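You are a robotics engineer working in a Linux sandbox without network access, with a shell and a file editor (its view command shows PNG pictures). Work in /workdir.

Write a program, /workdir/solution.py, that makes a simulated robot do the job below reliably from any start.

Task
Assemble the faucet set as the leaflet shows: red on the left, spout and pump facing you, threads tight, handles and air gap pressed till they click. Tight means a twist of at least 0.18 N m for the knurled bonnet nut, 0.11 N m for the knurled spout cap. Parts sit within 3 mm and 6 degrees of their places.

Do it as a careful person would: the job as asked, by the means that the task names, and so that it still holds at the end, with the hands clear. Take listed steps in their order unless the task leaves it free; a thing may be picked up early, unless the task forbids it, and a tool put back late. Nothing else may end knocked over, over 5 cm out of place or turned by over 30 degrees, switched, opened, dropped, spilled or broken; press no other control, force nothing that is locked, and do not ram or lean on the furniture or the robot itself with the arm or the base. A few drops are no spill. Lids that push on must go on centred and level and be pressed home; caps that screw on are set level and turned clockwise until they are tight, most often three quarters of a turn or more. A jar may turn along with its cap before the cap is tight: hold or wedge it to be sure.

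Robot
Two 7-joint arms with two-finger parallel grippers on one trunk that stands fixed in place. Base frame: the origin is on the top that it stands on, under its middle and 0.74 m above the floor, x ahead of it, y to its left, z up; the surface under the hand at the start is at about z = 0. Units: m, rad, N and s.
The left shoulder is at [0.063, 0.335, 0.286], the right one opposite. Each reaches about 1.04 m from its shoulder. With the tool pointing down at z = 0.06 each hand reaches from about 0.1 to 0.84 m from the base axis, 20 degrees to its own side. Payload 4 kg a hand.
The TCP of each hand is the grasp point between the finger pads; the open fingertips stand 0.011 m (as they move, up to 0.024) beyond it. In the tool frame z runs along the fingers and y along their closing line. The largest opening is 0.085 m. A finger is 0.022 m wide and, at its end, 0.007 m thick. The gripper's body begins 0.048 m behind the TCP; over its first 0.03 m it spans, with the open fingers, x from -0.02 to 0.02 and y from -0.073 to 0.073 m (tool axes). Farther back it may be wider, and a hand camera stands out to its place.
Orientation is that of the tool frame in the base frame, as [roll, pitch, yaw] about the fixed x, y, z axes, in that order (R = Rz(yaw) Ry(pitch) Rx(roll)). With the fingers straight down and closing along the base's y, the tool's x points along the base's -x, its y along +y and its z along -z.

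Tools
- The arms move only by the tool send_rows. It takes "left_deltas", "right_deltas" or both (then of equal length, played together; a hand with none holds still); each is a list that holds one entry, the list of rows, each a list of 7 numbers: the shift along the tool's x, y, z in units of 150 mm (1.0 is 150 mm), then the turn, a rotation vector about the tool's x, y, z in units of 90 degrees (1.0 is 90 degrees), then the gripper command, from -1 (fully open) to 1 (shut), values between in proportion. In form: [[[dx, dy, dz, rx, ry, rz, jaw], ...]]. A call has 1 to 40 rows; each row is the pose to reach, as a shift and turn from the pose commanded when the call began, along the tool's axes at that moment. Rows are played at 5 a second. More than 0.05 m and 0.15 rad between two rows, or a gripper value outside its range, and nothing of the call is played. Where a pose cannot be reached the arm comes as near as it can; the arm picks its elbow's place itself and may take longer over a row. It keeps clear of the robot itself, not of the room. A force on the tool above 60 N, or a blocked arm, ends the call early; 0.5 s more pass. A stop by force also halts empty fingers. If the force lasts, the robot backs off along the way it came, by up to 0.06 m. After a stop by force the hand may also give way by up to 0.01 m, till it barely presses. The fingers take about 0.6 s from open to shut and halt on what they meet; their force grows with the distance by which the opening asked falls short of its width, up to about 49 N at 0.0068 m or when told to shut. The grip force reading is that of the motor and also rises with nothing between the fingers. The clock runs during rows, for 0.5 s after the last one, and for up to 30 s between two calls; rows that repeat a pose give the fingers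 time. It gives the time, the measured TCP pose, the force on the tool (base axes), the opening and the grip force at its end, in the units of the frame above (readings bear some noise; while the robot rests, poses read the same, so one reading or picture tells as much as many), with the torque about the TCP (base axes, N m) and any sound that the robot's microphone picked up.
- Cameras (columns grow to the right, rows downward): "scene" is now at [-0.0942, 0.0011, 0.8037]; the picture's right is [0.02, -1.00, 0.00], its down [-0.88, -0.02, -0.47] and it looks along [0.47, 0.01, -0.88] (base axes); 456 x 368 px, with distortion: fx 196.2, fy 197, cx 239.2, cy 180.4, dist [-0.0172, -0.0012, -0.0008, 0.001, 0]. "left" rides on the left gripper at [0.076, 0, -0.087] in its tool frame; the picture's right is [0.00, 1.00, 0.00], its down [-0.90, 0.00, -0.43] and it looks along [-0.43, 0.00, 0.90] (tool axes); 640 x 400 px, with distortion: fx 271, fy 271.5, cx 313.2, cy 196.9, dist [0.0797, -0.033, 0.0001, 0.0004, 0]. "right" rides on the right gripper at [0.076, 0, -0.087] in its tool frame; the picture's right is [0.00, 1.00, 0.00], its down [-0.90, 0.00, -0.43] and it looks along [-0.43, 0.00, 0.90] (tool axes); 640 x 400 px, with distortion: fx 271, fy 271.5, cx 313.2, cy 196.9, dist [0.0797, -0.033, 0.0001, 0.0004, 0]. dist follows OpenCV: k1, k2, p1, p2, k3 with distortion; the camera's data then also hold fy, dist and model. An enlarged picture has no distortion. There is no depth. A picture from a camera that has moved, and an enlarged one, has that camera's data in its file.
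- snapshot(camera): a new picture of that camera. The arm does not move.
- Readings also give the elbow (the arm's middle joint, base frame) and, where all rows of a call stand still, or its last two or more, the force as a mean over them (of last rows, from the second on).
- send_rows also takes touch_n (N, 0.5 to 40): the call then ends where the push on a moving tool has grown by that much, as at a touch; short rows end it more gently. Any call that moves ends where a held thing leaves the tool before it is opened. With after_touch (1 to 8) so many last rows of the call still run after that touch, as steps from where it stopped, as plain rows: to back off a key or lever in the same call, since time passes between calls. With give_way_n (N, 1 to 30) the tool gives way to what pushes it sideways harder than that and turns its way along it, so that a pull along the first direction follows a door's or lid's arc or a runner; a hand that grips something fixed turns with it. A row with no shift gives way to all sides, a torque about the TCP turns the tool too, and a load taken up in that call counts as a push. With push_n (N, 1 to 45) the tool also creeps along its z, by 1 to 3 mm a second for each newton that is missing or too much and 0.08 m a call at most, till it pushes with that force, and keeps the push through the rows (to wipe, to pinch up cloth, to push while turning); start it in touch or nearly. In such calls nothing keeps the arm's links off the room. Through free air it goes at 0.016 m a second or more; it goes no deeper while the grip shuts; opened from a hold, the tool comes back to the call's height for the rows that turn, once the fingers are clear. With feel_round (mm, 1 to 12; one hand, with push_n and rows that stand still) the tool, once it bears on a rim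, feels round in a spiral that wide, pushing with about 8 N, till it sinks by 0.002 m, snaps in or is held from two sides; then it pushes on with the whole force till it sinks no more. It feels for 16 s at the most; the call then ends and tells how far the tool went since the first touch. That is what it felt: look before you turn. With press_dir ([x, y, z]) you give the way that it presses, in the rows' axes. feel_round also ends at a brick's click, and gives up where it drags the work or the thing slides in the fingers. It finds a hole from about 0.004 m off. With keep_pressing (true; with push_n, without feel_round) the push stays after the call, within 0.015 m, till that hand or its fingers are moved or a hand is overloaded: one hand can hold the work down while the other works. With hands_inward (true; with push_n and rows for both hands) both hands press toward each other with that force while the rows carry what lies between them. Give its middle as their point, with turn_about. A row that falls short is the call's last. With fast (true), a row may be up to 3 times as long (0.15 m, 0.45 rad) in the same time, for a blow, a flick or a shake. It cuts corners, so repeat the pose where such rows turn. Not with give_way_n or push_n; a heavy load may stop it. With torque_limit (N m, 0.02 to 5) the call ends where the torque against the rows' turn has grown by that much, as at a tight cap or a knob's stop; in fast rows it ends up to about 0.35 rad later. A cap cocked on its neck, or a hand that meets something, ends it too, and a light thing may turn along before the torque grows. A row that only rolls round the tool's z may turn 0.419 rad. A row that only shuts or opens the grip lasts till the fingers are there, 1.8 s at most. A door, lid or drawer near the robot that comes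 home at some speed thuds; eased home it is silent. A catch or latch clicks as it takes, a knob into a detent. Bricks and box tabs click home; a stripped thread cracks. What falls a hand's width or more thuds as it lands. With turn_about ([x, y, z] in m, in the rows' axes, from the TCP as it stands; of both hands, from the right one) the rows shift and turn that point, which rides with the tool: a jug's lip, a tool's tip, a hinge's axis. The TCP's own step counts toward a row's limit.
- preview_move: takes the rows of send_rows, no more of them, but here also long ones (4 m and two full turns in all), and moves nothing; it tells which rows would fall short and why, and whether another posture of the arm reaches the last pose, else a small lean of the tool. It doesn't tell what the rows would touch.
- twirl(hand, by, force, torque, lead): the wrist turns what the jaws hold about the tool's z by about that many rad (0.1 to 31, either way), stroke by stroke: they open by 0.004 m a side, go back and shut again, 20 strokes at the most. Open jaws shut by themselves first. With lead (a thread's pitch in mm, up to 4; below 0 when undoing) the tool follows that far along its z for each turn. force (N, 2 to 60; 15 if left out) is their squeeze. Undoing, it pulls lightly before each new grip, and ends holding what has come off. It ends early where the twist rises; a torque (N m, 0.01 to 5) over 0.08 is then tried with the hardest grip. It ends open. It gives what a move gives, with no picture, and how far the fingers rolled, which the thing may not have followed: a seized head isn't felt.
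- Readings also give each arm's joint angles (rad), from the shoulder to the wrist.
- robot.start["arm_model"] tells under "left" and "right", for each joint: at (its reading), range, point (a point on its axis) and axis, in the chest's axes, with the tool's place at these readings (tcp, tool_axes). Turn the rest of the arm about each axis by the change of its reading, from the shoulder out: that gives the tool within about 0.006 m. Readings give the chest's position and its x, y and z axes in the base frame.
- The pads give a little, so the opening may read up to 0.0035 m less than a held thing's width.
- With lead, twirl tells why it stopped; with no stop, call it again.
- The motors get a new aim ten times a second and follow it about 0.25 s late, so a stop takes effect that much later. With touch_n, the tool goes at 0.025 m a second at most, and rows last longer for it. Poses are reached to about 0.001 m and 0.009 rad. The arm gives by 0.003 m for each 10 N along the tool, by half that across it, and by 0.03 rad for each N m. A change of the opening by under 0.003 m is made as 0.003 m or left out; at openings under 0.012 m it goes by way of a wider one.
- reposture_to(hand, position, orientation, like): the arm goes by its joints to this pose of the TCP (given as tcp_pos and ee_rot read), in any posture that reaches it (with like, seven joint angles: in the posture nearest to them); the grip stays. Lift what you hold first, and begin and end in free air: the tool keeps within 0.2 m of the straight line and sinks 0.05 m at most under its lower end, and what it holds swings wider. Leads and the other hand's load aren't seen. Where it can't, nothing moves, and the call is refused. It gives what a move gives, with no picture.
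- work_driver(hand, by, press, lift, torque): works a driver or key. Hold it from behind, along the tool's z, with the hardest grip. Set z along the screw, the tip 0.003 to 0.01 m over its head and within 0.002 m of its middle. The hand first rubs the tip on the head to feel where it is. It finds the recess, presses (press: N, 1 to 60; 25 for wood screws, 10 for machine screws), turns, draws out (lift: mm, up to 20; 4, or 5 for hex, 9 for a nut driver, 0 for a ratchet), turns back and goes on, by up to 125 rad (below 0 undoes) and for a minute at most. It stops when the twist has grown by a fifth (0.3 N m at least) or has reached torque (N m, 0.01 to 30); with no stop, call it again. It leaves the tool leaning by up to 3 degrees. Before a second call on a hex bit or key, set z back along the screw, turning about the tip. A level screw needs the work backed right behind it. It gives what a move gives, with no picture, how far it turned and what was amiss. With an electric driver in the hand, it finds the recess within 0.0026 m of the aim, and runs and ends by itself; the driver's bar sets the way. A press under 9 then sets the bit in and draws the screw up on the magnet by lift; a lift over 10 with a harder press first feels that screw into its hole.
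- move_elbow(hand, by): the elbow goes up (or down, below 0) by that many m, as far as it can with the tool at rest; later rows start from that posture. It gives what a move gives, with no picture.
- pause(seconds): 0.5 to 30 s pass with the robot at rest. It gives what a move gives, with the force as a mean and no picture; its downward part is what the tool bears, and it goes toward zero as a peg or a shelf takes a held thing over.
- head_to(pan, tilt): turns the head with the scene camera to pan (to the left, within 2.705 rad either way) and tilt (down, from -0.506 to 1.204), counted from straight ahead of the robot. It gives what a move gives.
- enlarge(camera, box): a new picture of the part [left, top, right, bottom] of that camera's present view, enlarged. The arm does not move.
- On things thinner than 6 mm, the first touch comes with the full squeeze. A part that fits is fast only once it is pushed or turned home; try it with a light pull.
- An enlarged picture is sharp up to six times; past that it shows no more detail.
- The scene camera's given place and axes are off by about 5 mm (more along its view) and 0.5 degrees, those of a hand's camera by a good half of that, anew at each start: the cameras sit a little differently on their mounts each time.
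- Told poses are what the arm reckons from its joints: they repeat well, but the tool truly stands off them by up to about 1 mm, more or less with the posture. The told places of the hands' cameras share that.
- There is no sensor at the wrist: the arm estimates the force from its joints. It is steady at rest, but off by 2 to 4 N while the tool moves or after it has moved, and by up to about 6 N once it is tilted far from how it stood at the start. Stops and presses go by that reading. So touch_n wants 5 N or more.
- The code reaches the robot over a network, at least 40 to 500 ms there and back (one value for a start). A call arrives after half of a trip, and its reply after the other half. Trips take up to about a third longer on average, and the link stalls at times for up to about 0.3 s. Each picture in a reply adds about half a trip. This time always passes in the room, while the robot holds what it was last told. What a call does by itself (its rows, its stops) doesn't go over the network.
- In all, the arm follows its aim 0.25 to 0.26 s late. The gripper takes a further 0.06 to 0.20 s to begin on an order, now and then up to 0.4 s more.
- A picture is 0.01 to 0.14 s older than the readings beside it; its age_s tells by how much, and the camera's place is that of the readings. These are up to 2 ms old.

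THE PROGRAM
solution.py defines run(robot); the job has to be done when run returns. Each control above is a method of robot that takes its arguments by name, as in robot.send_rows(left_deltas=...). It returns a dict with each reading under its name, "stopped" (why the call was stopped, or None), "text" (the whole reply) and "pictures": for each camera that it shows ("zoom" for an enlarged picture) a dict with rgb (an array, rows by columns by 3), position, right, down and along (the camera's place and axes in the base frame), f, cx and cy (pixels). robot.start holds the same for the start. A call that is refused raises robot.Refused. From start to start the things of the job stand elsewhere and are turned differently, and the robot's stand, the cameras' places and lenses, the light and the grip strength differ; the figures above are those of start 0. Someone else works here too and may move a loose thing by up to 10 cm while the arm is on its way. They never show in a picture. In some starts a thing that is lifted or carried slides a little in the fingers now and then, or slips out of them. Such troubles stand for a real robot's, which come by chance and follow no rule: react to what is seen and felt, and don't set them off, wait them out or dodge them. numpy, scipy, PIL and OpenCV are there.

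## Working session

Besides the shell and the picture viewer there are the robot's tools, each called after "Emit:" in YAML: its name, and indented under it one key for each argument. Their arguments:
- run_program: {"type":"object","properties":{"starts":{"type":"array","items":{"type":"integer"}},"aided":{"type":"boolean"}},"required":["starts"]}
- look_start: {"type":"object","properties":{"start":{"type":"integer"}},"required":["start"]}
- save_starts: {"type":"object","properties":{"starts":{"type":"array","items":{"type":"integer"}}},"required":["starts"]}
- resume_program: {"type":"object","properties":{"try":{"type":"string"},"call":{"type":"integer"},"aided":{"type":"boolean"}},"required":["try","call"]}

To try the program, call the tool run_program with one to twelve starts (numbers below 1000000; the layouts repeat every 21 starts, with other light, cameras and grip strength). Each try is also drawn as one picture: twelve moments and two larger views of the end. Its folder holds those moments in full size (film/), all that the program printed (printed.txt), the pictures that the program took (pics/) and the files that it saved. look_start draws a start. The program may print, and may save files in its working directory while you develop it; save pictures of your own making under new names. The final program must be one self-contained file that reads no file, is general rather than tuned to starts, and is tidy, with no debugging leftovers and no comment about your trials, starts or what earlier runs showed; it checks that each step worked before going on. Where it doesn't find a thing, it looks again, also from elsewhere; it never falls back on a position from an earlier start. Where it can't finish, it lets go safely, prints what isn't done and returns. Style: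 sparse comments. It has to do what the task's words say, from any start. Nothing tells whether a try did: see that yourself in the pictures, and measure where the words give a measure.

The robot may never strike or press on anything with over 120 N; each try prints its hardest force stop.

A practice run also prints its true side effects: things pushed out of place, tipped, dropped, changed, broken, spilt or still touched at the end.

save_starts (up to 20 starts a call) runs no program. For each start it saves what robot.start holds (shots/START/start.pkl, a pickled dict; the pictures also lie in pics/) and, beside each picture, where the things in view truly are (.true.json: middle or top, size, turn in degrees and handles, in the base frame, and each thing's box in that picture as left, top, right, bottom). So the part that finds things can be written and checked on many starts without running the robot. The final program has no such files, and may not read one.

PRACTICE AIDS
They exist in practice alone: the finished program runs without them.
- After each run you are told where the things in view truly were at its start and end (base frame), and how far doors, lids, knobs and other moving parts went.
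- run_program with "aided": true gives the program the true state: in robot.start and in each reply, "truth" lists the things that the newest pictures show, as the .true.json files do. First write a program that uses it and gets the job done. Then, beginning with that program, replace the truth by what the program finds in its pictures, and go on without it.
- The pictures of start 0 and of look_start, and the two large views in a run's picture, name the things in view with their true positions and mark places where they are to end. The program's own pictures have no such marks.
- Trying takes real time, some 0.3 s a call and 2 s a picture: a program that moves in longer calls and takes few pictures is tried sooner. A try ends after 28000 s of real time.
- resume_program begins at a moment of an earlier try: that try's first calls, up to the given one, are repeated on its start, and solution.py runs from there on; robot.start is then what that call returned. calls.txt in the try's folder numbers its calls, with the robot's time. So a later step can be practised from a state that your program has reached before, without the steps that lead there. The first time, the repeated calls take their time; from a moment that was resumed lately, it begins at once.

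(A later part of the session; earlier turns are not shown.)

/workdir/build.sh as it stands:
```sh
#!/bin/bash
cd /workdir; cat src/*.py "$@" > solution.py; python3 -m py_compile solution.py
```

```bash
cd /workdir && cat src/70_fitter.py
```

```text
# ---------------------------------------------------------------- the job

PITCH = 1.5


class Fitter(Worker):
    def __init__(self, robot):
        super().__init__(robot)
        self.done = []
        self.aimed = None       # the arm and tool pose of the present attempt

    def approach(self, part, seat):
        """Brings a hand close over the part, looking as it goes, until a plan fits what it sees."""
        bench, stuck = self.bench, 0
        for _ in range(8):
            if part.pose is None:
                self.seek(part)
            move = bench.plan(part, seat)
            if move.cost == np.inf:
                stuck += self.spot(self.overlook(part.middle * [1, 1, 0], 0.3), part)
                if stuck > 1 and seat and (other := bench.neighbour(part)):
                    self.move_aside(other)
                continue
            arm, before, self.aimed = move.arm, part.pose, (move.arm, move.take.tool)
            self.travel(arm, move.take.hover, move.take.posture)
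            if self.spot(arm, part) and (move := bench.follow(move, part, before)):
                before, rise = part.pose, np.clip(part.points()[:, 2].max() - move.take.tool[2, 3], 0, 0.04) + 0.02
                arm.jaws(move.take.opening)
                arm.go(shift(z=rise) @ move.take.entry, step=0.025)
                if self.confirm(arm, part) and (move := bench.follow(move, part, before)):
                    return move
            bench.misses.append(self.aimed)
        part.lose(refute=True)
        raise Trouble('there is no way to take it')

    def reach_in(self, arm, tool):
        arm.aim = arm.pose
        if not arm.feel(self.bench.entry(tool, arm.opening)[0], tool):
            raise Trouble('the fingers met something on the way down')

    def draw_back(self, arm):
        arm.line(self.bench.entry(arm.aim, arm.opening)[0], step=0.012)

    def fetch(self, part, seat=True):
        """Takes the part up or, where it has no room for that, pushes it to where it has more."""
        move = self.approach(part, seat)
        arm, part.handled = move.arm, True
        arm.jaws(move.take.opening)
        self.reach_in(arm, move.take.tool)
        if not move.width:
            start = arm.pose
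            part.pushes += ((part.middle, unit(move.slide)),)
            arm.feel(pose(move.slide) @ arm.aim, step=0.003, force=12)
            part.pose = pose((arm.pose - start)[:3, 3] - unit(move.slide) * 0.006) @ part.pose
            arm.line(pose(-unit(move.slide) * 0.004) @ arm.aim, step=0.004)
            self.draw_back(arm)
            return move
        if part.nestle and move.seats:
            arm.line(pose(part.pose[:3, 2] * part.nestle * MM) @ arm.aim)
        if abs(arm.jaws(0) - move.width) > 0.0045:
            raise Trouble('the fingers did not get it')
        across = (inv(arm.pose) @ move.take.tool)[1, 3]
        arm.load, arm.held, arm.shown = part, shift(y=-across) @ inv(arm.pose) @ part.pose, None
        arm.go(shift(z=0.004) @ arm.aim, step=0.004)
        if move.slide.any() and not arm.feel(pose(move.slide) @ arm.aim, force=12):
            self.release(arm, move.take.opening)
            raise Trouble('it is caught under the deck')
        arm.go(shift(z=0.035) @ arm.aim, step=0.012)
        self.sight_load(arm)
        return move

    def move_aside(self, part):
        move = self.fetch(part, seat=False)
        if move.width:
            self.lay_down(move.arm)

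    def carry(self, arm, goals, rise):
        """Takes the load over the best of the goals; gives that goal and the opening to let go with."""
        put = self.bench.put(arm, self.bench.relief(arm.load), inv(arm.held), arm.width, goals, rise)
        if put.cost == np.inf:
            raise Trouble('it cannot be put there as it sits in the fingers')
        self.aimed, hover = (arm, put.tool), at_height(put.tool, put.hover[2, 3])
        q = arm.links.inverse(hover, put.posture, 1.0)[0]
        self.travel(arm, *((put.hover, put.posture) if q is None else (hover, q)))
        return put.tool @ arm.held, put.opening

    def release(self, arm, opening):
        part, arm.load = arm.load, None
        if part:
            part.pose = arm.pose @ arm.held
        arm.jaws(opening)
        self.draw_back(arm)

    def lay_down(self, arm):
        part = arm.load
        for _ in range(3):
            planned = arm.held
            goal, opening = self.carry(arm, self.bench.layings(part, self.bench.relief(part), planned), PUT_RISE)
            try:
                self.sight_load(arm)
            except Trouble:
                break
            if near(planned, arm.held, 0.004, 6 * DEG):
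                break
        arm.feel(part.shape.standing(goal, -0.008) @ inv(arm.held), step=0.003, force=7)
        self.release(arm, opening)
        part.pose = part.settled(part.pose, 0)

    def line_up(self, arm, part, goal):
        """Lowers the load by eye to just over its way in; gives the goal as seen, or None if the load slid."""
        planned, error = arm.held, pose()
        height = self.bench.place(part)[2, 3] + (part.entry + 6) * MM
        for doubt in (1.5, 0.6, 0.4, 0.4):
            self.sight_load(arm)
            if not near(planned, arm.held, 0.004, 6 * DEG):
                return None
            error = self.sight_place(arm, part, error, doubt)
            above = at_height(error @ goal, height)
            if near(part.pose, above, 0.0025, 2 * DEG):
                break
            arm.go(shift(z=0.015) @ above @ inv(arm.held), step=0.02)
            arm.feel(above @ inv(arm.held))
        return error @ goal

    def peck(self, arm):
        """Sets the load down lightly round about what stops it, until it finds its way in."""
        stop = arm.pose
        for i in range(1, 70):
            aside = pose(turn(EZ, 2.4 * i)[:3, 0] * 0.00062 * np.sqrt(i + 2)) @ stop
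            arm.play([at_height(arm.aim, stop[2, 3] + 0.002)] + [shift(z=up * MM) @ aside for up in (2, 2, 0, -2.4, -2.4)])
            if arm.pose[2, 3] < stop[2, 3] - 0.0009:
                return True
        return False

    def sink(self, arm, part, goal):
        """Lowers the load onto its place, giving way to what guides it; tells whether it got there."""
        home, tool = self.bench.place(part)[2, 3], goal @ inv(arm.held)
        let_fall = goal[2, 3] > home + 0.003
        slack = max(min((part.entry - part.stands_off) / 2, 6), part.sinks) * MM

        def excess():
            return (arm.pose @ arm.held)[2, 3] - max(goal[2, 3] + 0.003, home + part.stands_off * MM + slack)

        start, calm, bottom = arm.pose, arm.force, tool[2, 3] - (0 if let_fall else 0.003)
        arm.aim, planned, goals = start, arm.held, [at_height(tool, start[2, 3] - 0.004)]
        for _ in range(6):
            if arm.feel(*goals, at_height(tool, bottom), step=0.0025, force=6) and let_fall:
                break
            before, goals = excess(), []
            arm.push(9)
            side = (arm.force - calm) * [1, 1, 0]
            if excess() > 0:
                self.sight_load(arm)
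            if excess() <= 0 or not near(planned, arm.held, np.inf, 4 * DEG):
                break
            if np.linalg.norm(side) > 3.5:
                arm.line(pose(side * 0.00015 + EZ * 0.001) @ arm.aim)
            elif excess() > before - 0.002 and not self.peck(arm):
                break
            tool = arm.aim
        if let_fall and excess() <= 0:
            arm.feel(shift(z=home - 0.002 - (arm.aim @ arm.held)[2, 3]) @ arm.aim, step=0.0015, force=6)
        self.sight_load(arm)
        if excess() <= 0:
            return True
        arm.aim = stop = arm.pose
        if not arm.feel(at_height(arm.aim, start[2, 3] + 0.01), force=20) and part.torque:
            # It has caught its thread, and so is on.
            arm.line(stop)
            return True
        self.sight_load(arm)
        return False

    def duck(self, arm, part):
        """Opens wide and lowers the hand, so that what juts out over a finger comes off it and is not dragged along."""
        relief, arm.load = self.bench.relief(part), None
        if part.sinks:
            # With its load eased, the arm does not spring down as the fingers open.
            arm.line(shift(z=0.001) @ arm.pose)
        hand = hand_points(arm.jaws(0.052))
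        room = -max(relief.sunk(apply(T, hand), 0.002) for T in (arm.aim, self.bench.entry(arm.aim, arm.opening)[0]))
        arm.feel(shift(z=-np.clip(room - 0.002, 0, 0.02)) @ arm.aim, step=0.003, force=7)
        ways = [arm.aim @ shift(z=-far) for far in (0.09, 0.07, 0.05, 0.035)]
        arm.feel(next((T for T in ways if relief.sunk(apply(T, hand), 0.002) < 0), ways[-1]))

    def seat(self, arm, part):
        bench, blocked = self.bench, 0
        for _ in range(5):
            goal, opening = self.carry(arm, bench.seatings(part, bench.relief(part)), part.entry * MM + PUT_RISE)
            goal = self.line_up(arm, part, goal)
            if goal is None:
                continue
            if self.sink(arm, part, goal):
                x, y, _ = np.abs(apply(arm.held, part.shape.hull())).T
                if ((x < 0.03) & (y > arm.width / 2 + 0.012)).any():
                    self.duck(arm, part)
                else:
                    self.release(arm, opening)
                part.pose = bench.seated(part, part.stands_off * MM)
                return self.check(part, part.stands_off, arm)
            blocked += 1
            if blocked == 2:
                break
        raise Trouble('it does not go on')

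    def inspect(self, part, high=0.0, arm=None):
        """Tells whether the part is seen to sit on its place, at most so many mm too high."""
        place, swivels = self.bench.place(part), part.order == 1
        for arm in (None if swivels else arm, None):
            box = box_around(part.points(0.01), 0.025 if swivels else 0.008)
            view = self.look(arm or self.overlook(part.middle, 0.24), box, part)
            frame, start = pose(place[:3, 3] + EZ * (part.middle - place[:3, 3])), part.pose
            if part.order:
                start = start @ turn(EZ, swivel(view, part, frame))
            trials = [(start, spreads(1.5, 1.5, 1.5, 0.7, 0.7, 3)), (start, spreads(4, 4, 4, 5, 5, 8))]
            trials += [(shift(z=rise) @ start, spreads(4, 4, 4, 6, 6, 10)) for rise in (0.008, 0.016)]
            seen = match(view, part.shape, trials, frame, 0.12)
            there, off = seen.plausible() and seen.weight > 2.5, apply(seen.pose @ inv(place), frame[:3, 3]) - frame[:3, 3]
            if there and np.less([np.hypot(*off[:2]), off[2], lean_of(seen.pose)], [0.006, (high + 3) * MM, 4 * DEG]).all():
                part.pose = seen.pose
                part.pose = self.bench.seated(part, high * MM)
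                return True
        if there:
            part.pose = seen.pose
        return False

    def check(self, part, high=0.0, arm=None):
        part.fitted = self.inspect(part, high, arm)
        if not part.fitted:
            raise Trouble('it does not sit right')

    def come_over(self, part, grips, way=()):
        """Brings a hand over the fitted part, for a grip with room to lead it that way; gives the tool's goal."""
        bench, options = self.bench, []
        relief = bench.relief(part)
        for arm, grip, S in itertools.product(self.arms, grips, part.twins):
            stances = [bench.stance(arm, relief, T @ S @ grip.tool, grip.width, 0.08, (0.005,)) for T in (part.pose, *way)]
            cost = max(stance.cost for stance in stances) + grip.cost + (arm is not self.active)
            if cost < np.inf:
                options.append((cost + 0.2 * np.abs(stances[0].posture - arm.joints).sum(), arm, stances[0]))
        if not options:
            raise Trouble('there is no room to get at it')
        _, arm, stance = min(options, key=lambda option: option[0])
        self.aimed = arm, stance.tool
        self.travel(arm, stance.hover, stance.posture)
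        error = self.sight_place(arm, part)
        arm.jaws(stance.opening)
        arm.go(shift(z=0.005) @ error @ stance.entry, step=0.02)
        return arm, error, error @ stance.tool

    def screw(self, part, by):
        """Screws the part down or, below 0, up; tells whether it got tight and how far the fingers rolled."""
        grip = cheapest(part.grips)
        grip = dataclasses.replace(grip, tool=shift(z=0.002) @ grip.tool)
        arm, _, tool = self.come_over(part, [grip], [part.pose @ turn(EZ, angle) for angle in (1, -1)])
        self.reach_in(arm, tool)
        rolled = 0
        for _ in range(4 if by > 0 else 1):
            arm.call('twirl', hand=arm.name, by=by, force=20, torque=part.torque * (1 if by > 0 else 3),
                     lead=np.sign(by) * PITCH)
            rolled += abs(self.cell.reading.get('fingers rolled', 0))
            if tight := 'rose to the torque' in self.cell.reading['text']:
                break
        self.release(arm, grip.width + 0.012)
        return tight, rolled

    def tighten(self, part):
        tight, rolled = self.screw(part, 30)
        part.pose = self.bench.seated(part)
        if not tight:
            self.check(part, part.stands_off, self.active)
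            raise Trouble('it does not get tight')
        if rolled < 10 and not self.inspect(part, 0, self.active):
            self.screw(part, -22)
            part.fitted = False
            raise Trouble('it jammed on its thread')

    def press(self, part):
        tips = Grip(shift(z=part.shape.hull()[:, 2].max()) @ downward() @ shift(z=-tip_reach(0)), 0, 0, True)
        arm, _, tool = self.come_over(part, [tips])
        arm.feel(shift(z=-0.01) @ tool, step=0.003, force=7)
        for force in (30, 45):
            if not self.cell.clicked:
                arm.push(force)
        if not self.cell.clicked:
            arm.line(shift(z=-0.018) @ arm.aim, step=0.001)
        arm.aim = arm.pose
        arm.line(shift(z=0.045) @ arm.aim, step=0.015)
        arm.jaws(OPEN)
        part.pose = self.bench.seated(part)
        if not self.cell.clicked:
            self.check(part, part.stands_off, arm)
            raise Trouble('it did not click')

    def guide(self, part, *goals):
        """Takes hold of the part where it sits and leads it through the goals."""
        way = [blend(a, b, t) for a, b in zip((part.pose, *goals), goals) for t in np.linspace(0.05, 1, 20)]
        arm, error, tool = self.come_over(part, [grip for grip in part.grips if grip.seats], way[::-7])
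        self.reach_in(arm, tool)
        width, grip = arm.jaws(0), inv(error @ part.pose) @ tool
        arm.play([error @ T @ grip for T in way], touch_n=12)
        part.pose = arm.pose @ inv(grip)
        self.release(arm, width + 0.01)
        part.pose = self.bench.seated(part, part.stands_off * MM)
        self.check(part, part.stands_off, arm)

    def face(self, part):
        """Swivels the part until it stands as in the leaflet; tells whether that was needed."""
        for turned in range(4):
            angle = wrap(yaw_of(self.bench.place(part)) - yaw_of(part.pose), 2 * np.pi / part.order)
            if abs(angle) < 3 * DEG:
                return turned > 0
            self.guide(part, part.pose @ turn(EZ, angle))
        raise Trouble('it does not turn as the leaflet shows')

    def mend_socket(self, part):
        """Sees to it that the part's socket still sits in its hole; if the two lean there, leads them upright."""
        bench, socket, place = self.bench, part.socket, self.bench.place(part)
        if part.pose is not None and near(part.pose, place, 0.05, np.inf):
            part.lose()
        if part.pose is None and (seen := self.sight_leaning(part)) is not None:
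            part.pose, socket.pose, socket.fitted = seen, bench.place(socket), True
            rise = seen[2, 3] - place[2, 3] - 0.003
            if lean_of(seen) < 4 * DEG and rise < 0:
                return self.check(part)
            return self.guide(part, bench.seated(part, rise), bench.seated(part, -0.006))
        socket.fitted = socket.fitted and self.inspect(socket)
        if not socket.fitted:
            self.install(socket)

    def install(self, part):
        if part.fitted and part.order == 1:
            self.check(part)
        if part.socket and part.handled and not part.fitted:
            self.mend_socket(part)
        for _ in range(5):
            if part.fitted:
                break
            move = self.fetch(part)
            self.cell.clicked = False
            if move.seats:
                self.seat(move.arm, part)
            elif move.width:
                self.lay_down(move.arm)
        if not part.fitted:
            raise Trouble('it cannot be taken in a way that fits')
        if part.order == 1 or part.order == 4 and not self.cell.clicked:
            self.face(part)
        if part.torque:
            self.tighten(part)
        if part.clicks and not self.cell.clicked:
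            self.press(part)

    def review(self):
        """Looks the finished faucet over and turns back what has swung aside."""
        named = {part.name: part for part in self.bench.parts}
        if not self.inspect(named['spout']):
            raise Trouble('the spout is not seen in its place')
        if self.face(named['spout']):
            self.tighten(named['spout cap'])
        self.install(named['soap pump'])

    def let_go(self):
        """Frees the hand at work, laying down what it holds or looking where that has fallen."""
        arm = self.active
        if arm is None or self.bench.pose is None:
            return
        part = arm.load
        if part and arm.width > 0.003:
            self.lay_down(arm)
            return
        self.release(arm, min(arm.width + 0.01, OPEN))
        if part and np.hypot(*(part.pose - self.bench.place(part))[:2, 3]) < 0.05:
            part.pose = guess = self.bench.seated(part, part.stands_off * MM)
            part.fitted = self.inspect(part, part.stands_off)
            if part.pose is not guess:
                return
        if part:
            part.lose()

    def persist(self, name, step, *arguments):
        """Tries a step until it has worked, clearing up after each failure."""
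        for attempt in range(9):
            try:
                if attempt:
                    self.let_go()
                step(*arguments)
                self.done.append(name)
                return
            except Exception as trouble:
                print(f'{name}: {trouble}')
                self.bench.misses += [self.aimed] * (self.aimed is not None)
                self.aimed = None
        raise Trouble(f'gave up on the {name}')

    def give_up(self):
        """Lays down what a hand still holds or, failing that, lowers it until it touches and lets go."""
            self.let_go()
        for arm in [arm for arm in self.arms if arm.load]:
            with contextlib.suppress(Trouble):
                arm.feel(at_height(arm.aim, 0))
            self.release(arm, min(arm.width + 0.01, OPEN))

    def clear_hands(self):
        for arm in sorted(self.arms, key=lambda arm: arm is not self.active):
            self.park(arm)

    def work(self):
        steps = [('survey', self.survey), *[(part.name, self.install, part) for part in self.bench.parts],
                 ('last look', self.review)]
        try:
            self.persist('start', self.clear_hands)
            for step in steps:
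                self.persist(*step)
        except Trouble as trouble:
            print(f'Not done, since it {trouble}:', ', '.join(name for name, *_ in steps if name not in self.done))
            self.give_up()
        with contextlib.suppress(Trouble):
            self.persist('end', self.clear_hands)


def run(robot):
    Fitter(robot).work()
```

```bash
cd /workdir && cat src/30_vision.py
```

```text
# ---------------------------------------------------------------- vision

def ramp(x, zero, one):
    return np.clip((x - zero) / (one - zero), 0, 1)


def tones(rgb):
    """Lightness, warmth and greenness, on a log scale."""
    r, g, b = cv2.split(np.log(cv2.GaussianBlur(rgb.astype(np.float32), (0, 0), 0.9) + 6))
    return np.dstack([(r + g + b) / 3, r - b, g - (r + b) / 2])


def eye_of(picture):
    return pose(picture['position'], np.column_stack([picture[k] for k in ('right', 'down', 'along')]))


def bench_tone(picture):
    """The warmth and greenness of the bench: the commonest among the warmer pixels."""
    tone = tones(picture['rgb'])[::3, ::3, 1:].reshape(-1, 2)
    tone = tone[tone[:, 0] > np.percentile(tone[:, 0], 90) - 0.2]
    return np.median(tone, axis=0)


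def sample(image, uv):
    return cv2.remap(image, uv.astype(np.float32), None, cv2.INTER_LINEAR, borderMode=cv2.BORDER_REPLICATE)


class View:
    """An undistorted picture with its camera's pose."""

    def __init__(self, picture, eye, wood):
        self.eye, self.f, self.centre = eye, picture['f'], np.array([picture['cx'], picture['cy']])
        self.tones = tones(picture['rgb'])
        self.size = np.array(self.tones.shape[1::-1])
        tone = self.tones[..., 1:] - wood
        bench = (np.abs(tone) < (0.15, 0.035)).all(2)
        if bench.mean() > 0.15:
            tone -= np.median(tone[bench], axis=0)
        warm, green = tone[..., 0], tone[..., 1]
        self.colours = {GREEN: ramp(green, 0.1, 0.25) * ramp(warm, 0.0, -0.2), BLUE: ramp(warm, -0.46, -0.68),
                        RED: ramp(green, -0.12, -0.25) * ramp(warm, -0.1, 0.1),
                        BRASS: ramp(warm + 3 * green, 0.28, 0.5) * ramp(warm, 0.0, 0.15)}
        vivid = np.max(list(self.colours.values()), axis=0)
        self.colours[GREY] = ramp(warm + 1.5 * green, -0.12, -0.26) * (1 - vivid)
        self.colours[WOOD] = 1 - np.maximum(vivid, self.colours[GREY])
        # Glare washes brass out to the hue of the bench, but leaves it lighter.
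        around = ndimage.median_filter(self.tones[::16, ::16, 0], 13, mode='reflect')
        glare = ramp(self.tones[..., 0] - cv2.resize(around, tuple(self.size)), 0.14, 0.26)
        self.colours[BRASS] = np.maximum(self.colours[BRASS], glare * ramp(warm + 3 * green, -0.05, 0.1))
        self.front = self.robot = self.depths([])

    def project(self, points):
        p = apply(inv(self.eye), points)
        z = np.maximum(p[..., 2], 0.01)
        return self.centre + self.f * p[..., :2] / z[..., None], z

    def keep_new(self, earlier):
        """Takes all that an earlier view from the same place shows alike for bare bench."""
        uv = np.stack(np.meshgrid(*map(np.arange, self.size)), -1)
        rays = np.dstack([(uv - self.centre) / self.f, np.ones(uv.shape[:2])]) @ self.eye[:3, :3].T
        uv = earlier.project(self.eye[:3, 3] + rays * self.eye[2, 3] / np.maximum(-rays[..., 2:], 0.1))[0]
        now, then = (tone - cv2.GaussianBlur(tone, (0, 0), 5) * np.float32([1, 0, 0])
                     for tone in (self.tones, sample(earlier.tones, uv)))
        now, around = now - np.median(now - then, axis=(0, 1)), np.ones((5, 5), np.uint8)
        excess = (np.maximum(now - cv2.dilate(then, around), cv2.erode(then, around) - now) * [1, 1, 2]).max(2)
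        new = cv2.morphologyEx(ramp(excess, 0.04, 0.09), cv2.MORPH_CLOSE, np.ones((15, 15), np.uint8))
        self.colours = {k: (colour * new + (k == WOOD) * (1 - new)).astype(np.float32) for k, colour in self.colours.items()}

    def footprint(self):
        """The middle and half size of a box round what it shows of the bench."""
        corners = (np.array([(0, 0), (1, 0), (0, 1), (1, 1)]) * self.size - self.centre) / self.f
        rays = unit(np.column_stack([corners, np.ones(4)])) @ self.eye[:3, :3].T
        ends = rays[:, :2] * self.eye[2, 3] / np.maximum(-rays[:, 2:], 0.6)
        ends = np.vstack([ends, 0.7 * ends]) + self.eye[:2, 3]
        return (ends.min(0) + ends.max(0)) / 2, np.ptp(ends, axis=0) / 2

    def pixels(self, points):
        """Rows and columns of the points, their depths, and which are in the picture."""
        uv, z = self.project(points)
        at = np.clip(np.round(uv), 0, self.size - 1).astype(int)
        return (at[..., 1], at[..., 0]), z, ((uv > 1) & (uv < self.size - 2)).all(-1) & (z > 0.02)

    def depths(self, things):
        """The depth picture of some shapes at their poses."""
        front = np.full(self.size[::-1], 9, np.float32)
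        for shape, T in things:
            if not self.pixels(apply(T, shape.hull(0.01)))[2].any():
                continue
            (v, u), z, inside = self.pixels(apply(T, shape.skin[:, :3]))
            if inside.any():
                layer = np.full_like(front, 9)
                np.minimum.at(layer, (v[inside], u[inside]), z[inside].astype(np.float32))
                k = 2 * int(0.6 * shape.step * MM * self.f / np.percentile(z[inside], 10) + 0.7) + 1
                front = np.minimum(front, cv2.erode(layer, np.ones((k, k), np.uint8)))
        return front

    def sees(self, points, front, slack=0.002):
        at, z, inside = self.pixels(points)
        return inside & (z < front[at] + slack)

    def edges(self, shape, T, front):
        """The shape's visible edge points, with their normals in the picture."""
        eye = apply(inv(T), self.eye[:3, 3])
        skin, fold = shape.skin, shape.creases
        ray = skin[:, :3] - eye
        rim = np.abs((skin[:, 3:6] * ray).sum(1)) < np.abs((skin[:, 6:9] * ray).sum(1))
        fold = fold[np.minimum(*[(fold[:, i:i + 3] * (fold[:, :3] - eye)).sum(1) for i in (3, 6)]) < 0]
        points = apply(T, np.vstack([skin[rim, :3], fold[:, :3]]))
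        out = unit(np.vstack([skin[rim, 3:6], fold[:, 3:6] + fold[:, 6:9]])) @ T[:3, :3].T
        along = unit(np.vstack([np.cross(skin[rim, 3:6], skin[rim, 6:9]), np.cross(fold[:, 3:6], fold[:, 6:9])]))
        lift = shape.step * MM + 1.5 * np.linalg.norm(eye) / self.f
        seen = self.sees(points + out * lift, front) & self.sees(points, self.front)
        points, along = points[seen], along[seen] @ T[:3, :3].T
        uv = self.project(points)[0]
        normals = unit(self.project(points + along * 1e-4)[0] - uv)[:, ::-1] * [1, -1]
        cell = max(2.0, 1.2 * MM * self.f / np.linalg.norm(eye))
        keep = np.unique(np.round(uv / cell) @ [1, 4096], return_index=True)[1]
        keep = keep[::len(keep) // 600 + 1]
        return points[keep], normals[keep]

    def profiles(self, points, normals, half):
        """How much of an edge there is along each normal, every half pixel."""
        line = self.project(points)[0][:, None] + np.arange(-half - 2, half + 2.1, 0.5)[:, None] * normals[:, None]
        side = normals[:, None, ::-1] * [1, -1]
        tone = sum(sample(self.tones, line + k * side) for k in (-1.5, 0, 1.5)) / 3
        slope = np.linalg.norm((tone[:, 2:] - tone[:, :-2]) * [1, 1, 2], axis=2)[:, 3:-3]
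        return slope / (slope + 0.02 + np.median(slope, axis=1, keepdims=True))

    def pulls(self, points, normals):
        """How a shift of each point moves it along its normal, in pixels for a metre."""
        uv, z = self.project(points)
        local = np.column_stack([normals, -(normals * (uv - self.centre)).sum(1) / self.f])
        return (local * self.f / z[:, None]) @ self.eye[:3, :3].T


def levers(points, pulls, frame):
    return np.hstack([pulls @ frame[:3, :3], np.cross(points - frame[:3, 3], pulls) @ frame[:3, :3]])


def twist(values):
    return pose(values[:3]) @ turn(values[3:6])


def consensus(profiles, slopes, mean):
    """The step, in units of its spread, that puts the most points on edges."""
    rng, middle = np.random.default_rng(0), profiles.shape[1] // 2
    rows, step, spread = np.arange(len(profiles)), np.zeros_like(mean), np.eye(len(mean))
    for _ in range(6):
        tries = rng.multivariate_normal(step, spread, 500)
        moves = 2 * tries @ slopes.T
        soft = ndimage.maximum_filter1d(profiles ** 2, 2 * int(0.25 * np.median(moves.std(0))) + 1, axis=1)
        at = np.clip(np.round(moves).astype(int) + middle, 0, 2 * middle)
        merit = soft[rows, at].mean(1) - 0.002 * ((tries - mean) ** 2).sum(1)
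        best = tries[np.argsort(-merit)[:30]]
        step, spread = best.mean(0), np.cov(best.T) + 0.1 * spread
    return step


def nearest_edges(profiles, expected):
    """The offset and strength of the edge nearest to each expected offset, in pixels."""
    left, mid, right = profiles[:, :-2], profiles[:, 1:-1], profiles[:, 2:]
    offsets = (np.arange(mid.shape[1]) - mid.shape[1] // 2 + (right - left) / (4 * mid - 2 * left - 2 * right + 1e-6)) / 2
    peak = (mid >= left) & (mid > right) & (mid > 0.25)
    best = np.argmin(np.where(peak, np.abs(offsets - expected[:, None]) / (mid + 0.01), np.inf), axis=1)
    rows = np.arange(len(best))
    return np.where(peak, offsets, 99)[rows, best], mid[rows, best]


def polish(profiles, slopes, mean, slack):
    step = np.zeros_like(mean)
    for factor in (3, 2.5, 2, 2, 1.5, 1.5, 1, 1, 1, 1):
        expected = slopes @ step
        offsets, strength = nearest_edges(profiles, expected)
        weights = 0.3 * (strength / slack / (1 + ((offsets - expected) / (factor * slack)) ** 2)) ** 2
        step = np.linalg.solve(slopes.T @ (slopes * weights[:, None]) + np.eye(len(step)),
                               slopes.T @ (weights * offsets) + mean)
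    return step


def align(view, observe, spread, rounds=(1, 0.4, 0, 0)):
    """Finds the values for which the edges that observe(values) gives lie on the picture's edges."""
    values = np.zeros(len(spread))
    for share in rounds:
        points, normals, slopes = observe(values)
        if len(points) < 10:
            break
        slopes = slopes * spread * (share or 1)
        if share:
            half = int(np.clip(2.5 * np.median(np.linalg.norm(slopes, axis=1)), 6, 60))
            values += consensus(view.profiles(points, normals, half), slopes, -values / spread / share) * spread * share
        else:
            slack = 0.6 + 0.08 * MM * view.f / view.project(points)[1]
            values += polish(view.profiles(points, normals, 8), slopes, -values / spread, slack) * spread
        values = np.clip(values, -3 * spread, 3 * spread)
    return values


def spreads(*values):
    """Spreads along and about x, y and z, from millimetres and degrees."""
    return np.array(values, float) * np.repeat([MM, DEG], 3)


def fit(view, things, spread, frame, **options):
    """The small motion that makes the things fit the picture; its spread is in the frame's axes."""
    def motion(values):
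        return frame @ twist(values) @ inv(frame)

    def observe(values):
        moved = [(shape, motion(values) @ T) for shape, T in things]
        front = view.depths(moved)
        points, normals = map(np.vstack, zip(*[view.edges(shape, T, front) for shape, T in moved]))
        return points, normals, levers(points, view.pulls(points, normals), frame @ pose(values[:3]))

    return motion(align(view, observe, spread, **options))


def evidence(view, things, play=0.3):
    """Which of the things' edge points the picture shows, give or take so many mm, and how strongly."""
    front = view.depths(things)
    points, normals = map(np.vstack, zip(*[view.edges(shape, T, front) for shape, T in things]))
    if len(points) < 10:
        return np.zeros((2, 1))
    offsets, strength = nearest_edges(view.profiles(points, normals, 8), np.zeros(len(points)))
    slack = 0.8 + play * MM * view.f / view.project(points)[1]
    return ramp(strength, 0.2, 0.45) * ramp(np.abs(offsets), 1.6 * slack, 0.8 * slack), strength


def agreement(view, things, play=0.3):
    return evidence(view, things, play)[0].mean()


def colouring(view, shape, T):
    """How well the colours bear the shape out at T, and how much of it is in sight."""
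    skin = shape.skin[::len(shape.skin) // 2500 + 1]
    points, normals = apply(T, skin[:, :3]), skin[:, 3:6] @ T[:3, :3].T
    ray = unit(points - view.eye[:3, 3])
    facing = -(normals * ray).sum(1)
    at, z, inside = view.pixels(points)
    bare = (facing > 0.1) & (~inside | (z < view.depths([(shape, T)])[at] + 0.004))
    seen = bare & inside & (z < view.front[at] + 0.002)
    if not seen.any():
        return 0.0, 0.0
    mirrors_sky = (ray + 2 * facing[:, None] * normals)[:, 2] > 0.45
    finish = np.where((skin[:, 9] == CHROME) & mirrors_sky, GREY, skin[:, 9])
    shares = [np.average(colour[at][here], weights=facing[here]) for k, colour in view.colours.items()
              if (here := seen & (finish == k)).sum() > 6]
    return np.prod(shares) ** (1 / len(shares)) if shares else 0.7, facing[seen].sum() / facing[bare].sum()


def gloss(view, shape, T):
    """How much the shape's dome looks like a mirror ball under a light from above."""
    points = apply(T, shape.dome)
    normals, ray = unit(points - T[:3, 3]), unit(points - view.eye[:3, 3])
    facing = -(normals * ray).sum(1)
    seen = (facing > 0.3) & view.sees(points, view.front)
    lightness = view.tones[view.pixels(points[seen])[0]][:, 0]
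    if seen.sum() < 30 or lightness.std() < 0.1:
        return 0.0
    lights = unit(EZ + np.vstack([0 * EZ] + [slant * circle(1, 0.7) for slant in (0.3, 0.6, 1)]))
    mirrored = (ray + 2 * facing[:, None] * normals)[seen]
    return ramp(np.corrcoef(lightness, np.exp(3 * lights @ mirrored.T))[0, 1:].max(), 0.55, 0.8)


class Match:
    """How well the view bears out a shape at a pose; its weight also counts how much of the view that explains."""

    def __init__(self, view, shape, T, trial):
        hits, strength = evidence(view, [(shape, T)])
        self.pose, self.trial, self.edge = T, trial, hits.mean()
        self.colour, self.share = colouring(view, shape, T)
        self.merit = self.edge * ramp(self.colour, -0.5, 0.5)
        self.weight = (np.mean(hits * strength) - 0.2) * np.sqrt(len(hits)) * ramp(self.colour, -0.5, 0.5)
        self.likeness, self.brass = self.edge, BRASS in shape.skin[:, 9]
        if shape.dome is not None and T[2, 2] > 0.9:
            shine = gloss(view, shape, T)
            self.likeness, self.weight = 0.4 * self.edge + 0.6 * shine, self.weight + 4 * shine

    def plausible(self, edge=0.45):
        """The colour of brass says little, so its edges have to say more."""
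        return self.edge > max(edge, 0.65 * self.brass) and self.colour > 0.25 and self.share > 0.08


def match(view, shape, trials, frame=None, favour=0.1, **options):
    """The best fit of a shape from trials of (pose, spread); the others have to beat the first by favour."""
    found = []
    for i, (start, spread) in enumerate(trials):
        centre = pose(apply(start, shape.hull().mean(0))) if frame is None else frame
        found.append(Match(view, shape, fit(view, [(shape, start)], spread, centre, **options) @ start, i))
        if found[-1].merit > (0.88 if i else 0.97 - favour):
            break
    return max(found, key=lambda seen: seen.merit + favour * (seen.trial == 0))


PLAN_CELL = 0.002


def stencil(shape, T):
    """Groups of points, as seen from above, that should and should not show a colour."""
    points, up = apply(T, shape.skin[:, :3]), shape.skin[:, 3:6] @ T[2, :3]
    order = np.argsort(-points[:, 2])
    cells = np.round(points[order, :2] / PLAN_CELL).astype(int)
    corner = cells.min(0) - 6
    free = np.ones(cells.max(0) - corner + 7, bool)
    free[tuple((cells - corner).T)] = False
    top = order[np.unique(cells @ [1, 4096], return_index=True)[1]]
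    top = top[(up[top] > 0.8) | (shape.skin[top, 9] != CHROME)]
    points, finish = points[top], np.where(shape.skin[top, 9] == CHROME, GREY, shape.skin[top, 9]).astype(int)
    away = ndimage.distance_transform_edt(free)
    ring = (np.argwhere((away > 1.9) & (away < 4)) + corner) * PLAN_CELL
    ring = np.column_stack([ring, points[cKDTree(points[:, :2]).query(ring)[1], 2]])
    rng = np.random.default_rng(0)
    groups = [(k, True, points[finish == k]) for k in np.unique(finish) if k != ANY and (finish == k).sum() > 5]
    groups.append((np.bincount(finish)[:ANY].argmax(), False, ring))
    return [(k, wanted, rng.permutation(p)[:int(np.clip(len(p) / 6, 20, 70))]) for k, wanted, p in groups]


class Plan:
    """The colours of a view, laid out on the bench for any height."""

    def __init__(self, view, middle, half):
        self.view, self.layers, self.pad = view, {}, 120
        self.count = (2 * np.array(half) / PLAN_CELL).astype(int)
        self.corner = np.array(middle[:2]) - half
        axes = [c + PLAN_CELL * np.arange(-self.pad, n + self.pad) for c, n in zip(self.corner, self.count)]
        self.grid = np.stack(np.meshgrid(*axes, 0, indexing='ij'), -1)[:, :, 0].astype(np.float32)

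    def layer(self, finish, level):
        if level not in self.layers:
            at, z, inside = self.view.pixels(self.grid + EZ * level * 0.008)
            self.layers[level] = at, inside & (z < self.view.front[at] + 0.012)
        if (finish, level) not in self.layers:
            at, seen = self.layers[level]
            self.layers[finish, level] = np.where(seen, self.view.colours[finish][at], np.float32(0.25))
        return self.layers[finish, level]

    def search(self, shape, T, yaws, count):
        """The likeliest poses that T takes by a turn about the vertical and a shift."""
        groups, best, which = stencil(shape, T), np.zeros(self.count), np.zeros(self.count)
        for yaw in yaws:
            score = np.ones(self.count, np.float32)
            for finish, wanted, points in groups:
                total = np.zeros(self.count, np.float32)
                cells = np.round(apply(turn(EZ, yaw), points) / (PLAN_CELL, PLAN_CELL, 0.008)).astype(int)
                for i, j, level in cells + (self.pad, self.pad, 0):
                    total += self.layer(finish, level)[i:i + self.count[0], j:j + self.count[1]]
                total /= len(points)
                score *= total ** (1 / (len(groups) - 1)) if wanted else np.maximum(1 - total, 0)
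            which[score > best] = yaw
            best = np.maximum(best, score)
        peaks = np.argwhere((best == ndimage.maximum_filter(best, 11)) & (best > 0.3))
        peaks = peaks[np.argsort(-best[tuple(peaks.T)])][:count]
        return [(best[i, j], shift(*self.corner + (i * PLAN_CELL, j * PLAN_CELL)) @ turn(EZ, which[i, j]) @ T)
                for i, j in peaks]
```

```bash
cd /workdir && cat src/40_arm.py; cat dev/off.py; cat dev/t8.py; cat dev/drop.py
```

```text
# ---------------------------------------------------------------- arms

OPEN = 0.085


def spin(axis, angles):
    return Rotation.from_rotvec(np.multiply.outer(angles, axis)).as_matrix()


def zyz(R):
    """Both sets of z-y-z angles of each rotation."""
    a = np.stack([np.arctan2(R[:, 1, 2], R[:, 0, 2]), np.arccos(np.clip(R[:, 2, 2], -1, 1)),
                  np.arctan2(R[:, 2, 1], -R[:, 2, 0])], -1)
    return a, wrap(a * [1, -1, 1] + [np.pi, 0, np.pi])


class Linkage:
    """The arm as a ball joint, a hinge and a ball joint."""
    SWIVELS = np.linspace(-1.2, 1.2, 13) + 0.01

    def __init__(self, model, chest):
        T, points, axes = pose(), [], []
        for point, axis, at in zip(model['point'], model['axis'], model['at']):
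            points.append(apply(T, point))
            axes.append(T[:3, :3] @ axis)
            T = T @ about(point, turn(axis, -at))
        self.signs = np.sign(np.sum(axes, 1))
        self.shoulder = np.array([*points[0][:2], points[1][2]]) + chest
        self.lengths = np.diff([points[1][2], points[3][2], points[5][2], apply(T, model['tcp'])[2]])
        self.flange = T[:3, :3] @ np.transpose(model['tool_axes'])
        self.low, self.high = np.transpose(model['range'])

    def forward(self, q):
        """The tool's pose, and the places of shoulder, elbow and wrist."""
        R, points = np.eye(3), [self.shoulder]
        for i, angle in enumerate(q * self.signs):
            R = R @ turn(EY if i % 2 else EZ, angle)[:3, :3]
            if i % 2:
                points.append(points[-1] + R[:, 2] * self.lengths[i // 2])
        return pose(points[3], R @ self.flange), np.array(points[:3])

    def inverse(self, T, near=None, pull=0.1):
        """The easiest posture for a pose and its strain, or None."""
        upper, fore, hand = self.lengths
        reach = T[:3, 3] - hand * T[:3, 2] - self.shoulder
        d = np.linalg.norm(reach)
        bend = np.arccos(np.clip((d * d - upper ** 2 - fore ** 2) / (2 * upper * fore), -1, 1))
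        if not 0.3 < bend < self.high[3] - 0.06:
            return None, np.inf
        u = reach / d
        up = unit(EZ - u[2] * u)
        along = (d * d + upper ** 2 - fore ** 2) / (2 * d)
        out = np.outer(np.cos(self.SWIVELS), up) + np.outer(np.sin(self.SWIVELS), np.cross(u, up))
        z = (along * u + np.sqrt(upper ** 2 - along ** 2) * out) / upper
        y = np.cross(out, u)
        arm = np.stack([np.cross(y, z), y, z], -1)
        wrist = zyz((arm @ turn(EY, bend)[:3, :3]).transpose(0, 2, 1) @ T[:3, :3] @ self.flange.T)[0]
        q = np.vstack([np.column_stack([s, np.full(len(s), bend), wrist]) for s in zyz(arm)]) * self.signs
        room = np.minimum(q - self.low, self.high - q)
        strain = 4 * (np.maximum(0.5 - room, 0) ** 2).sum(1) + np.tile(self.SWIVELS ** 2, 2)
        strain += 0.1 * q[:, 2] ** 2 + 4 * np.maximum(0.5 - q[:, 5], 0) ** 2
        forearm = self.shoulder + np.linspace(upper * z, np.tile(reach, (len(z), 1)), 5)
        for column, clear in (((0, 0), 0.125), (self.shoulder[:2] * [1, -1], 0.17)):
            strain += 300 * np.tile(np.maximum(clear - np.linalg.norm(forearm[..., :2] - column, axis=2).min(0), 0), 2)
        strain[np.delete(room, 3, 1).min(1) < 0.08] = np.inf
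        best = np.argmin(strain if near is None else strain + pull * ((q - near) ** 2).sum(1))
        return (q[best], strain[best]) if np.isfinite(strain[best]) else (None, np.inf)


class Arm:
    def __init__(self, cell, name):
        start = cell.robot.start
        self.cell, self.name, self.side = cell, name, 1 if name == 'left' else -1
        self.links = Linkage(start['arm_model'][name], np.array(start['chest position']))
        self.aim, self.opening = self.pose, OPEN
        self.camera = inv(self.pose) @ eye_of(start['pictures'][name])
        self.load = None        # the part in the fingers
        self.held = pose()      # its pose in the tool's frame
        self.shown = None       # that pose as the camera last showed it

    def read(self, key):
        return np.array(self.cell.reading[f'{self.name}_{key}'])

    @property
    def pose(self):
        return pose(self.read('tcp_pos'), Rotation.from_euler('xyz', self.read('ee_rot')).as_matrix())

    @property
    def joints(self):
        return self.read('joint angles')

    @property
    def width(self):
        return float(self.read('grip_width'))

    @property
    def force(self):
        return self.read('wrist_force')

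    @property
    def limbs(self):
        """Its column, upper arm and forearm as shapes at their poses."""
        joints = np.vstack([self.links.shoulder * [1, 1, 0], self.links.forward(self.joints)[1]])
        return [(limb_shape(round(np.linalg.norm(b - a) / MM)), pointing(a / MM, b - a))
                for a, b in zip(joints, joints[1:])]

    def call(self, name, aim=None, **arguments):
        """Makes a call that moves the arm; tells whether it ran to its end."""
        reply = self.cell.call(name, **arguments)
        short = reply['stopped'] or 'out of reach' in reply['text']
        self.aim = self.pose if short or aim is None else aim
        if self.load and ('left the tool' in reply['text'] or self.width < 0.003):
            raise Lost('it slipped out of the fingers')
        return not short

    def rows(self, poses):
        """The poses as rows, with rotation vectors that run on smoothly past half a turn."""
        jaw, rows, last = float(np.clip(1 - 2 * self.opening / OPEN, -1, 1)), [], np.zeros(3)
        for D in [inv(self.aim) @ T for T in poses]:
            r = rotvec(D)
            last = min(r, r - 2 * np.pi * unit(r), key=lambda r: np.linalg.norm(r - last))
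            rows.append([*map(float, D[:3, 3] / 0.15), *map(float, last / (np.pi / 2)), jaw])
        return {self.name + '_deltas': [rows]}

    def reaches(self, poses):
        """Whether the way is in reach, but for a joint that begins at its end."""
        text = self.cell.call('preview_move', **self.rows(poses[::-1][::len(poses) // 40 + 1][::-1]))['text']
        return bool(re.search(r'every row is in reach|short: row 1(, 2)? \(row 1: joint', text))

    def play(self, poses, **options):
        for i in range(0, len(poses), 40):
            some = poses[i:i + 40]
            if not self.call('send_rows', None if 'push_n' in options else some[-1], **self.rows(some), **options):
                return False
        return True

    def line(self, *goals, step=0.04, swing=0.14, **options):
        poses, here = [], self.aim
        for goal in goals:
            far, angle = gap(here, goal)
            count = max(1, int(np.ceil(max(far / step, angle / swing))))
            poses += [blend(here, goal, (i + 1) / count) for i in range(count)]
            here = goal
        return self.play(poses, **options)

    def go(self, *goals, **options):
        if not self.line(*goals, **options):
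            raise Trouble('the hand could not get there')

    def feel(self, *goals, step=0.004, force=9):
        """Moves slowly through the goals; tells whether it got there without a touch."""
        return self.line(*goals, step=step, swing=0.03, touch_n=force)

    def push(self, force, rows=10, **options):
        self.play([self.aim] * rows, push_n=force, press_dir=(-self.aim[2, :3]).tolist(), **options)

    def jaws(self, opening):
        self.opening = opening
        self.play([self.aim])
        return self.width

    def jump(self, T, q):
        return self.call('reposture_to', T, hand=self.name, position=T[:3, 3].tolist(), like=q.tolist(),
                         orientation=Rotation.from_matrix(T[:3, :3]).as_euler('xyz').tolist())


class Cell:
    """The robot with its latest readings and its cameras."""

    def __init__(self, robot):
        self.robot, self.reading, self.clicked = robot, dict(robot.start), False
        self.arms = [Arm(self, 'left'), Arm(self, 'right')]
        self.lenses = robot.start['pictures']
        self.wood = {name: bench_tone(picture) for name, picture in self.lenses.items()}

    def call(self, name, **arguments):
        try:
            reply = getattr(self.robot, name)(**arguments)
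        except self.robot.Refused as refusal:
            reply = {'stopped': 'refused', 'text': str(refusal)}
        self.reading.update(reply)
        self.clicked |= 'snap' in reply['text']
        return reply

    def photograph(self, camera, eye, points):
        """An enlarged picture of the points, as far as the camera at eye has them in its field."""
        lens = self.lenses[camera]
        size = np.array(lens['rgb'].shape[1::-1])
        p = apply(inv(eye), points)
        uv = np.clip((lens['cx'], lens['cy']) + lens['f'] * p[:, :2] / np.maximum(p[:, 2:], 0.02), 0, size)
        half = size / 2 * np.clip(((np.ptp(uv, axis=0) + 12) / size).max(), 0.2, 1)
        middle = np.clip((uv.min(0) + uv.max(0)) / 2, half, size - half)
        box = np.round([*(middle - half), *(middle + half)]).astype(int).tolist()
        return self.call('enlarge', camera=camera, box=box)['pictures']['zoom']


"""offline helpers"""
import glob,pickle,time,sys,os,json
for _f in sorted(glob.glob('/workdir/src/*.py')): exec(compile(open(_f).read(),_f,'exec'))
exec(open('/workdir/dev/truth.py').read())
np.set_printoptions(precision=2,suppress=True,linewidth=200)
def pic(n):
    n=n[:-3] if n.endswith('.pk') else n
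    p=pickle.load(open(n+'.pk','rb')); p['rgb']=cv2.imread(n+('.png' if os.path.exists(n+'.png') else '.jpg'))[:,:,::-1].copy(); return p
def vpic(run,n): return pic(glob.glob('/workdir/runs/%s/v%04d_*.pk'%(run,n))[0])
class Rb: Refused=KeyError
_W={}
def world(run,p=None):
    k=int(run.split('start')[1])%21
    if 'cat' not in _W:
        _W['cat']=catalogue(); import copy
        globals()['catalogue']=lambda: [copy.copy(q) for q in _W['cat']]
        for n in ('valve_shape','deck_shape','jig_shape'): globals()[n]=functools.cache(globals()[n])
    if _W.get('k')!=k: _W['k']=k; _W['s']=pickle.load(open('/workdir/shots/%d/start.pkl'%k,'rb'))
    r=Rb(); r.start=_W['s']; w=Fitter(r)
    for q in w.bench.parts: q.refuted=[]
    if p is not None: restore(w,p)
    return w
def restore(w,p):
    w.bench.pose=p['deck']
    for q in w.bench.parts: q.pose,q.fitted=p['parts'][q.name]
    if p.get('clutter') is not None: w.bench.bare,w.bench.cluttered=np.unpackbits(p['clutter']).reshape(2,*CELLS)>0
    for a,j in zip(w.arms,p['joints']): w.cell.reading[a.name+'_joint angles']=j
def named(w,n): return [q for q in w.bench.parts if q.name==n][0]
def view_of(w,p):
    v=View(p,p['eye'],p['wood']); v.robot=v.depths([(finger_shape(p['width']),p['tool']),(limb_shape(600),pose()),*w.arms[0].limbs,*w.arms[1].limbs])
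    t=v.depths(w.bench.things(*[named(w,n) for n in p['ignored']])); k=2*int(.003*v.f/max(v.eye[2,3]-.05,.12))+1
    v.front=np.min([v.robot,t,cv2.erode(t,np.ones((k,k),np.uint8))+.01],axis=0); return v
def draw(view,rgb,items,k=1,crop=None):
    im=cv2.resize(rgb[:,:,::-1],None,fx=k,fy=k,interpolation=cv2.INTER_CUBIC) if k!=1 else rgb[:,:,::-1].copy()
    allp=[]
    for it in items:
        sh,T=it[:2]; col=it[2] if len(it)>2 else (255,0,255)
        P,N=view.edges(sh,T,view.depths([(sh,T)]))
        uv=(view.project(P)[0]+.5)*k; allp.append(uv)
        for u,v in uv.astype(int): cv2.circle(im,(u,v),0 if k<2 else 1,col,-1)
    if crop and len(np.vstack(allp)):
        uv=np.vstack(allp); c=(uv.min(0)+uv.max(0))/2; h=max(uv.max(0)-uv.min(0))*.6+4
        im=cv2.resize(cv2.getRectSubPix(im,(int(2*h),int(2*h)),tuple(map(float,c))),(crop,crop),interpolation=cv2.INTER_AREA)
    return im
def sheet(ims,cols,f='tmp/a.png'):
    H=max(i.shape[0] for i in ims);W=max(i.shape[1] for i in ims)
    ims=[np.pad(i,((0,H-i.shape[0]),(0,W-i.shape[1]),(0,0))) for i in ims]; ims+=[ims[0]*0]*(-len(ims)%cols)
    cv2.imwrite(f,np.vstack([np.hstack(ims[i:i+cols]) for i in range(0,len(ims),cols)]))
def label(im,t): 
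    im=np.ascontiguousarray(im); cv2.putText(im,t,(2,12),0,.42,(0,0,0),3); cv2.putText(im,t,(2,12),0,.42,(0,255,255),1); return im
@functools.cache
def rigid(run,cam):
    """calibrated camera in the tool frame, for runs made with the told camera places"""
    m=None
    for f in sorted(glob.glob('/workdir/runs/%s/v*.pk'%run)):
        q=pickle.load(open(f,'rb'))
        if q['cam']!=cam: continue
        if 'find_mount' in f: m=q
        elif m is not None: return inv(q['tool'])@q['eye'] if int(run[:3])>24 else inv(m['tool'])@eye_of(m)@inv(eye_of(q))@q['eye']
import random
class Late(BaseException): pass
_c2 = Cell.call
def _timed(s, name, **kw):
    if s.reading['time_s'] > 2200: raise Late()
    return _c2(s, name, **kw)
Cell.call = _timed
def brief(w):
    th = w.cell.call('snapshot', camera='scene').get('truth') or []
    return [(t['name'][5:], np.round(np.array(t['centre']) - w.F, 3).tolist(), t['yaw'], t['tilt']) for t in th if 'pump' in t['name']]
def run(robot):
    w = begin(robot); named = {p.name: p for p in w.bench.parts}; pump, collar = named['soap pump'], named['pump collar']
    rng = random.Random(int(time.time() * 1e6)); out = []
    def upended(part, relief, held=None):
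        room = w.bench.room(relief, 0); found = []
        spots = w.bench.grid[(room > 0.045) & (room < 0.09)]
        for i in picks:
            for yaw in np.arange(0, 2 * np.pi, np.pi / 4):
                goal = part.shape.standing(pose(spots[int(i * len(spots))].astype(float)) @ turn(EZ, yaw) @ part.resting((180, 0)))
                if relief.price(apply(goal, part.shape.hull(0.008)) + EZ * 0.003) < 1: found.append((0, goal))
        return found
    try:
        w.persist('start', w.clear_hands); w.persist('survey', w.survey); w.persist('collar', w.install, collar)
        picks = [rng.random() for _ in range(5)]
        def upend():
            w.bench.layings = upended
            try:
                for _ in range(4):
                    if pump.pose is not None and lean_of(pump.pose) > 2.8: return
                    w.move_aside(pump)
            finally: del w.bench.layings
        w.persist('upend', upend)
        w.clear_hands(); say('UPENDED', brief(w)); print('upended', brief(w)[-1:], round(w.cell.reading['time_s']))
        pump.lose(); w.persist('pump', w.install, pump); w.clear_hands(); print('end', brief(w))
    except Late: print('LATE')
    except Exception: say(traceback.format_exc()); print(traceback.format_exc()[-300:])
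    finally: print('sim %.0f' % w.cell.reading['time_s'])
# practice only: lets go of parts in mid-carry, to try the recovery
RNG = [None]; LEFT = {}; DROP = 0.75
_acall2 = Arm.call
def acall2(a, name, aim=None, **k):
    key = a.name + '_deltas'
    if RNG[0] is None: RNG[0] = np.random.default_rng(int(abs(a.cell.robot.start['left_tcp_pos'][0] * 1e4 + a.cell.robot.start['right_tcp_pos'][1] * 1e6)) + SALT)
    if a.load and name == 'send_rows' and set(k) == {key}:
        n = LEFT.setdefault(a.load.name, int(RNG[0].integers(3, 46)) if RNG[0].random() < DROP else 10 ** 6)
        rows = k[key][0]
        if n < len(rows):
            LEFT[a.load.name] = 10 ** 6; jaw = float(max(1 - 2 * (a.width + 0.014) / OPEN, -1))
            rows = (rows + rows[-1:] * 2)[:min(n + 3, 40)]; rows = rows[:n] + [r[:6] + [jaw] for r in rows[n:]]
            part, a.load = a.load, None
            _acall2(a, name, None, **{key: [rows]}); a.jaws(0); a.load = part
            say('DROP', a.cell.n, part.name, 'from', apply(inv(W[0].bench.pose), (a.pose @ a.held)[:3, 3]) / MM)
            raise Lost('it slipped out of the fingers')
        LEFT[a.load.name] = n - len(rows)
    return _acall2(a, name, aim, **k)
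Arm.call = acall2
W = [None]; _seek = Worker.seek
def landed(w, part):
    l = [t for t in w.cell.call('snapshot', camera='scene').get('truth') or [] if t['name'] == TN.get(part.name, part.name)]
    return [((np.array(t['centre']) - w.F) / MM, t['tilt']) for t in l]
class Skip(BaseException): pass
def seek(w, part, *a):
    try: _seek(w, part, *a)
    except Trouble: say('UNSEEN', w.cell.n, part.name, landed(w, part)); raise Skip()
Worker.seek = seek
def run(robot):
    w = W[0] = begin(robot); bad = []
    try:
        w.persist('start', w.clear_hands); w.persist('survey', w.survey)
        for part in w.bench.parts:
            try: w.persist(part.name, w.install, part)
            except (Trouble, Skip):
                bad.append(part.name); say('GAVEUP', w.cell.n, part.name, landed(w, part))
                with contextlib.suppress(Trouble, Skip): w.let_go()
                if part.pose is not None: part.fitted = True
                if len(bad) == 3: break
        else: w.persist('last look', w.review)
        w.persist('end', w.clear_hands)
    except (Exception, Skip): say(traceback.format_exc()); print(traceback.format_exc()[-200:])
    finally: print('real %.0f sim %.0f' % (time.time() - T0, w.cell.reading['time_s']), bad)
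SALT = 0
```

```bash
cd /workdir && ./build.sh && cp solution.py tmp/solution_047.py && wc solution.py
```

```text
  2225  13951 113004 solution.py
```

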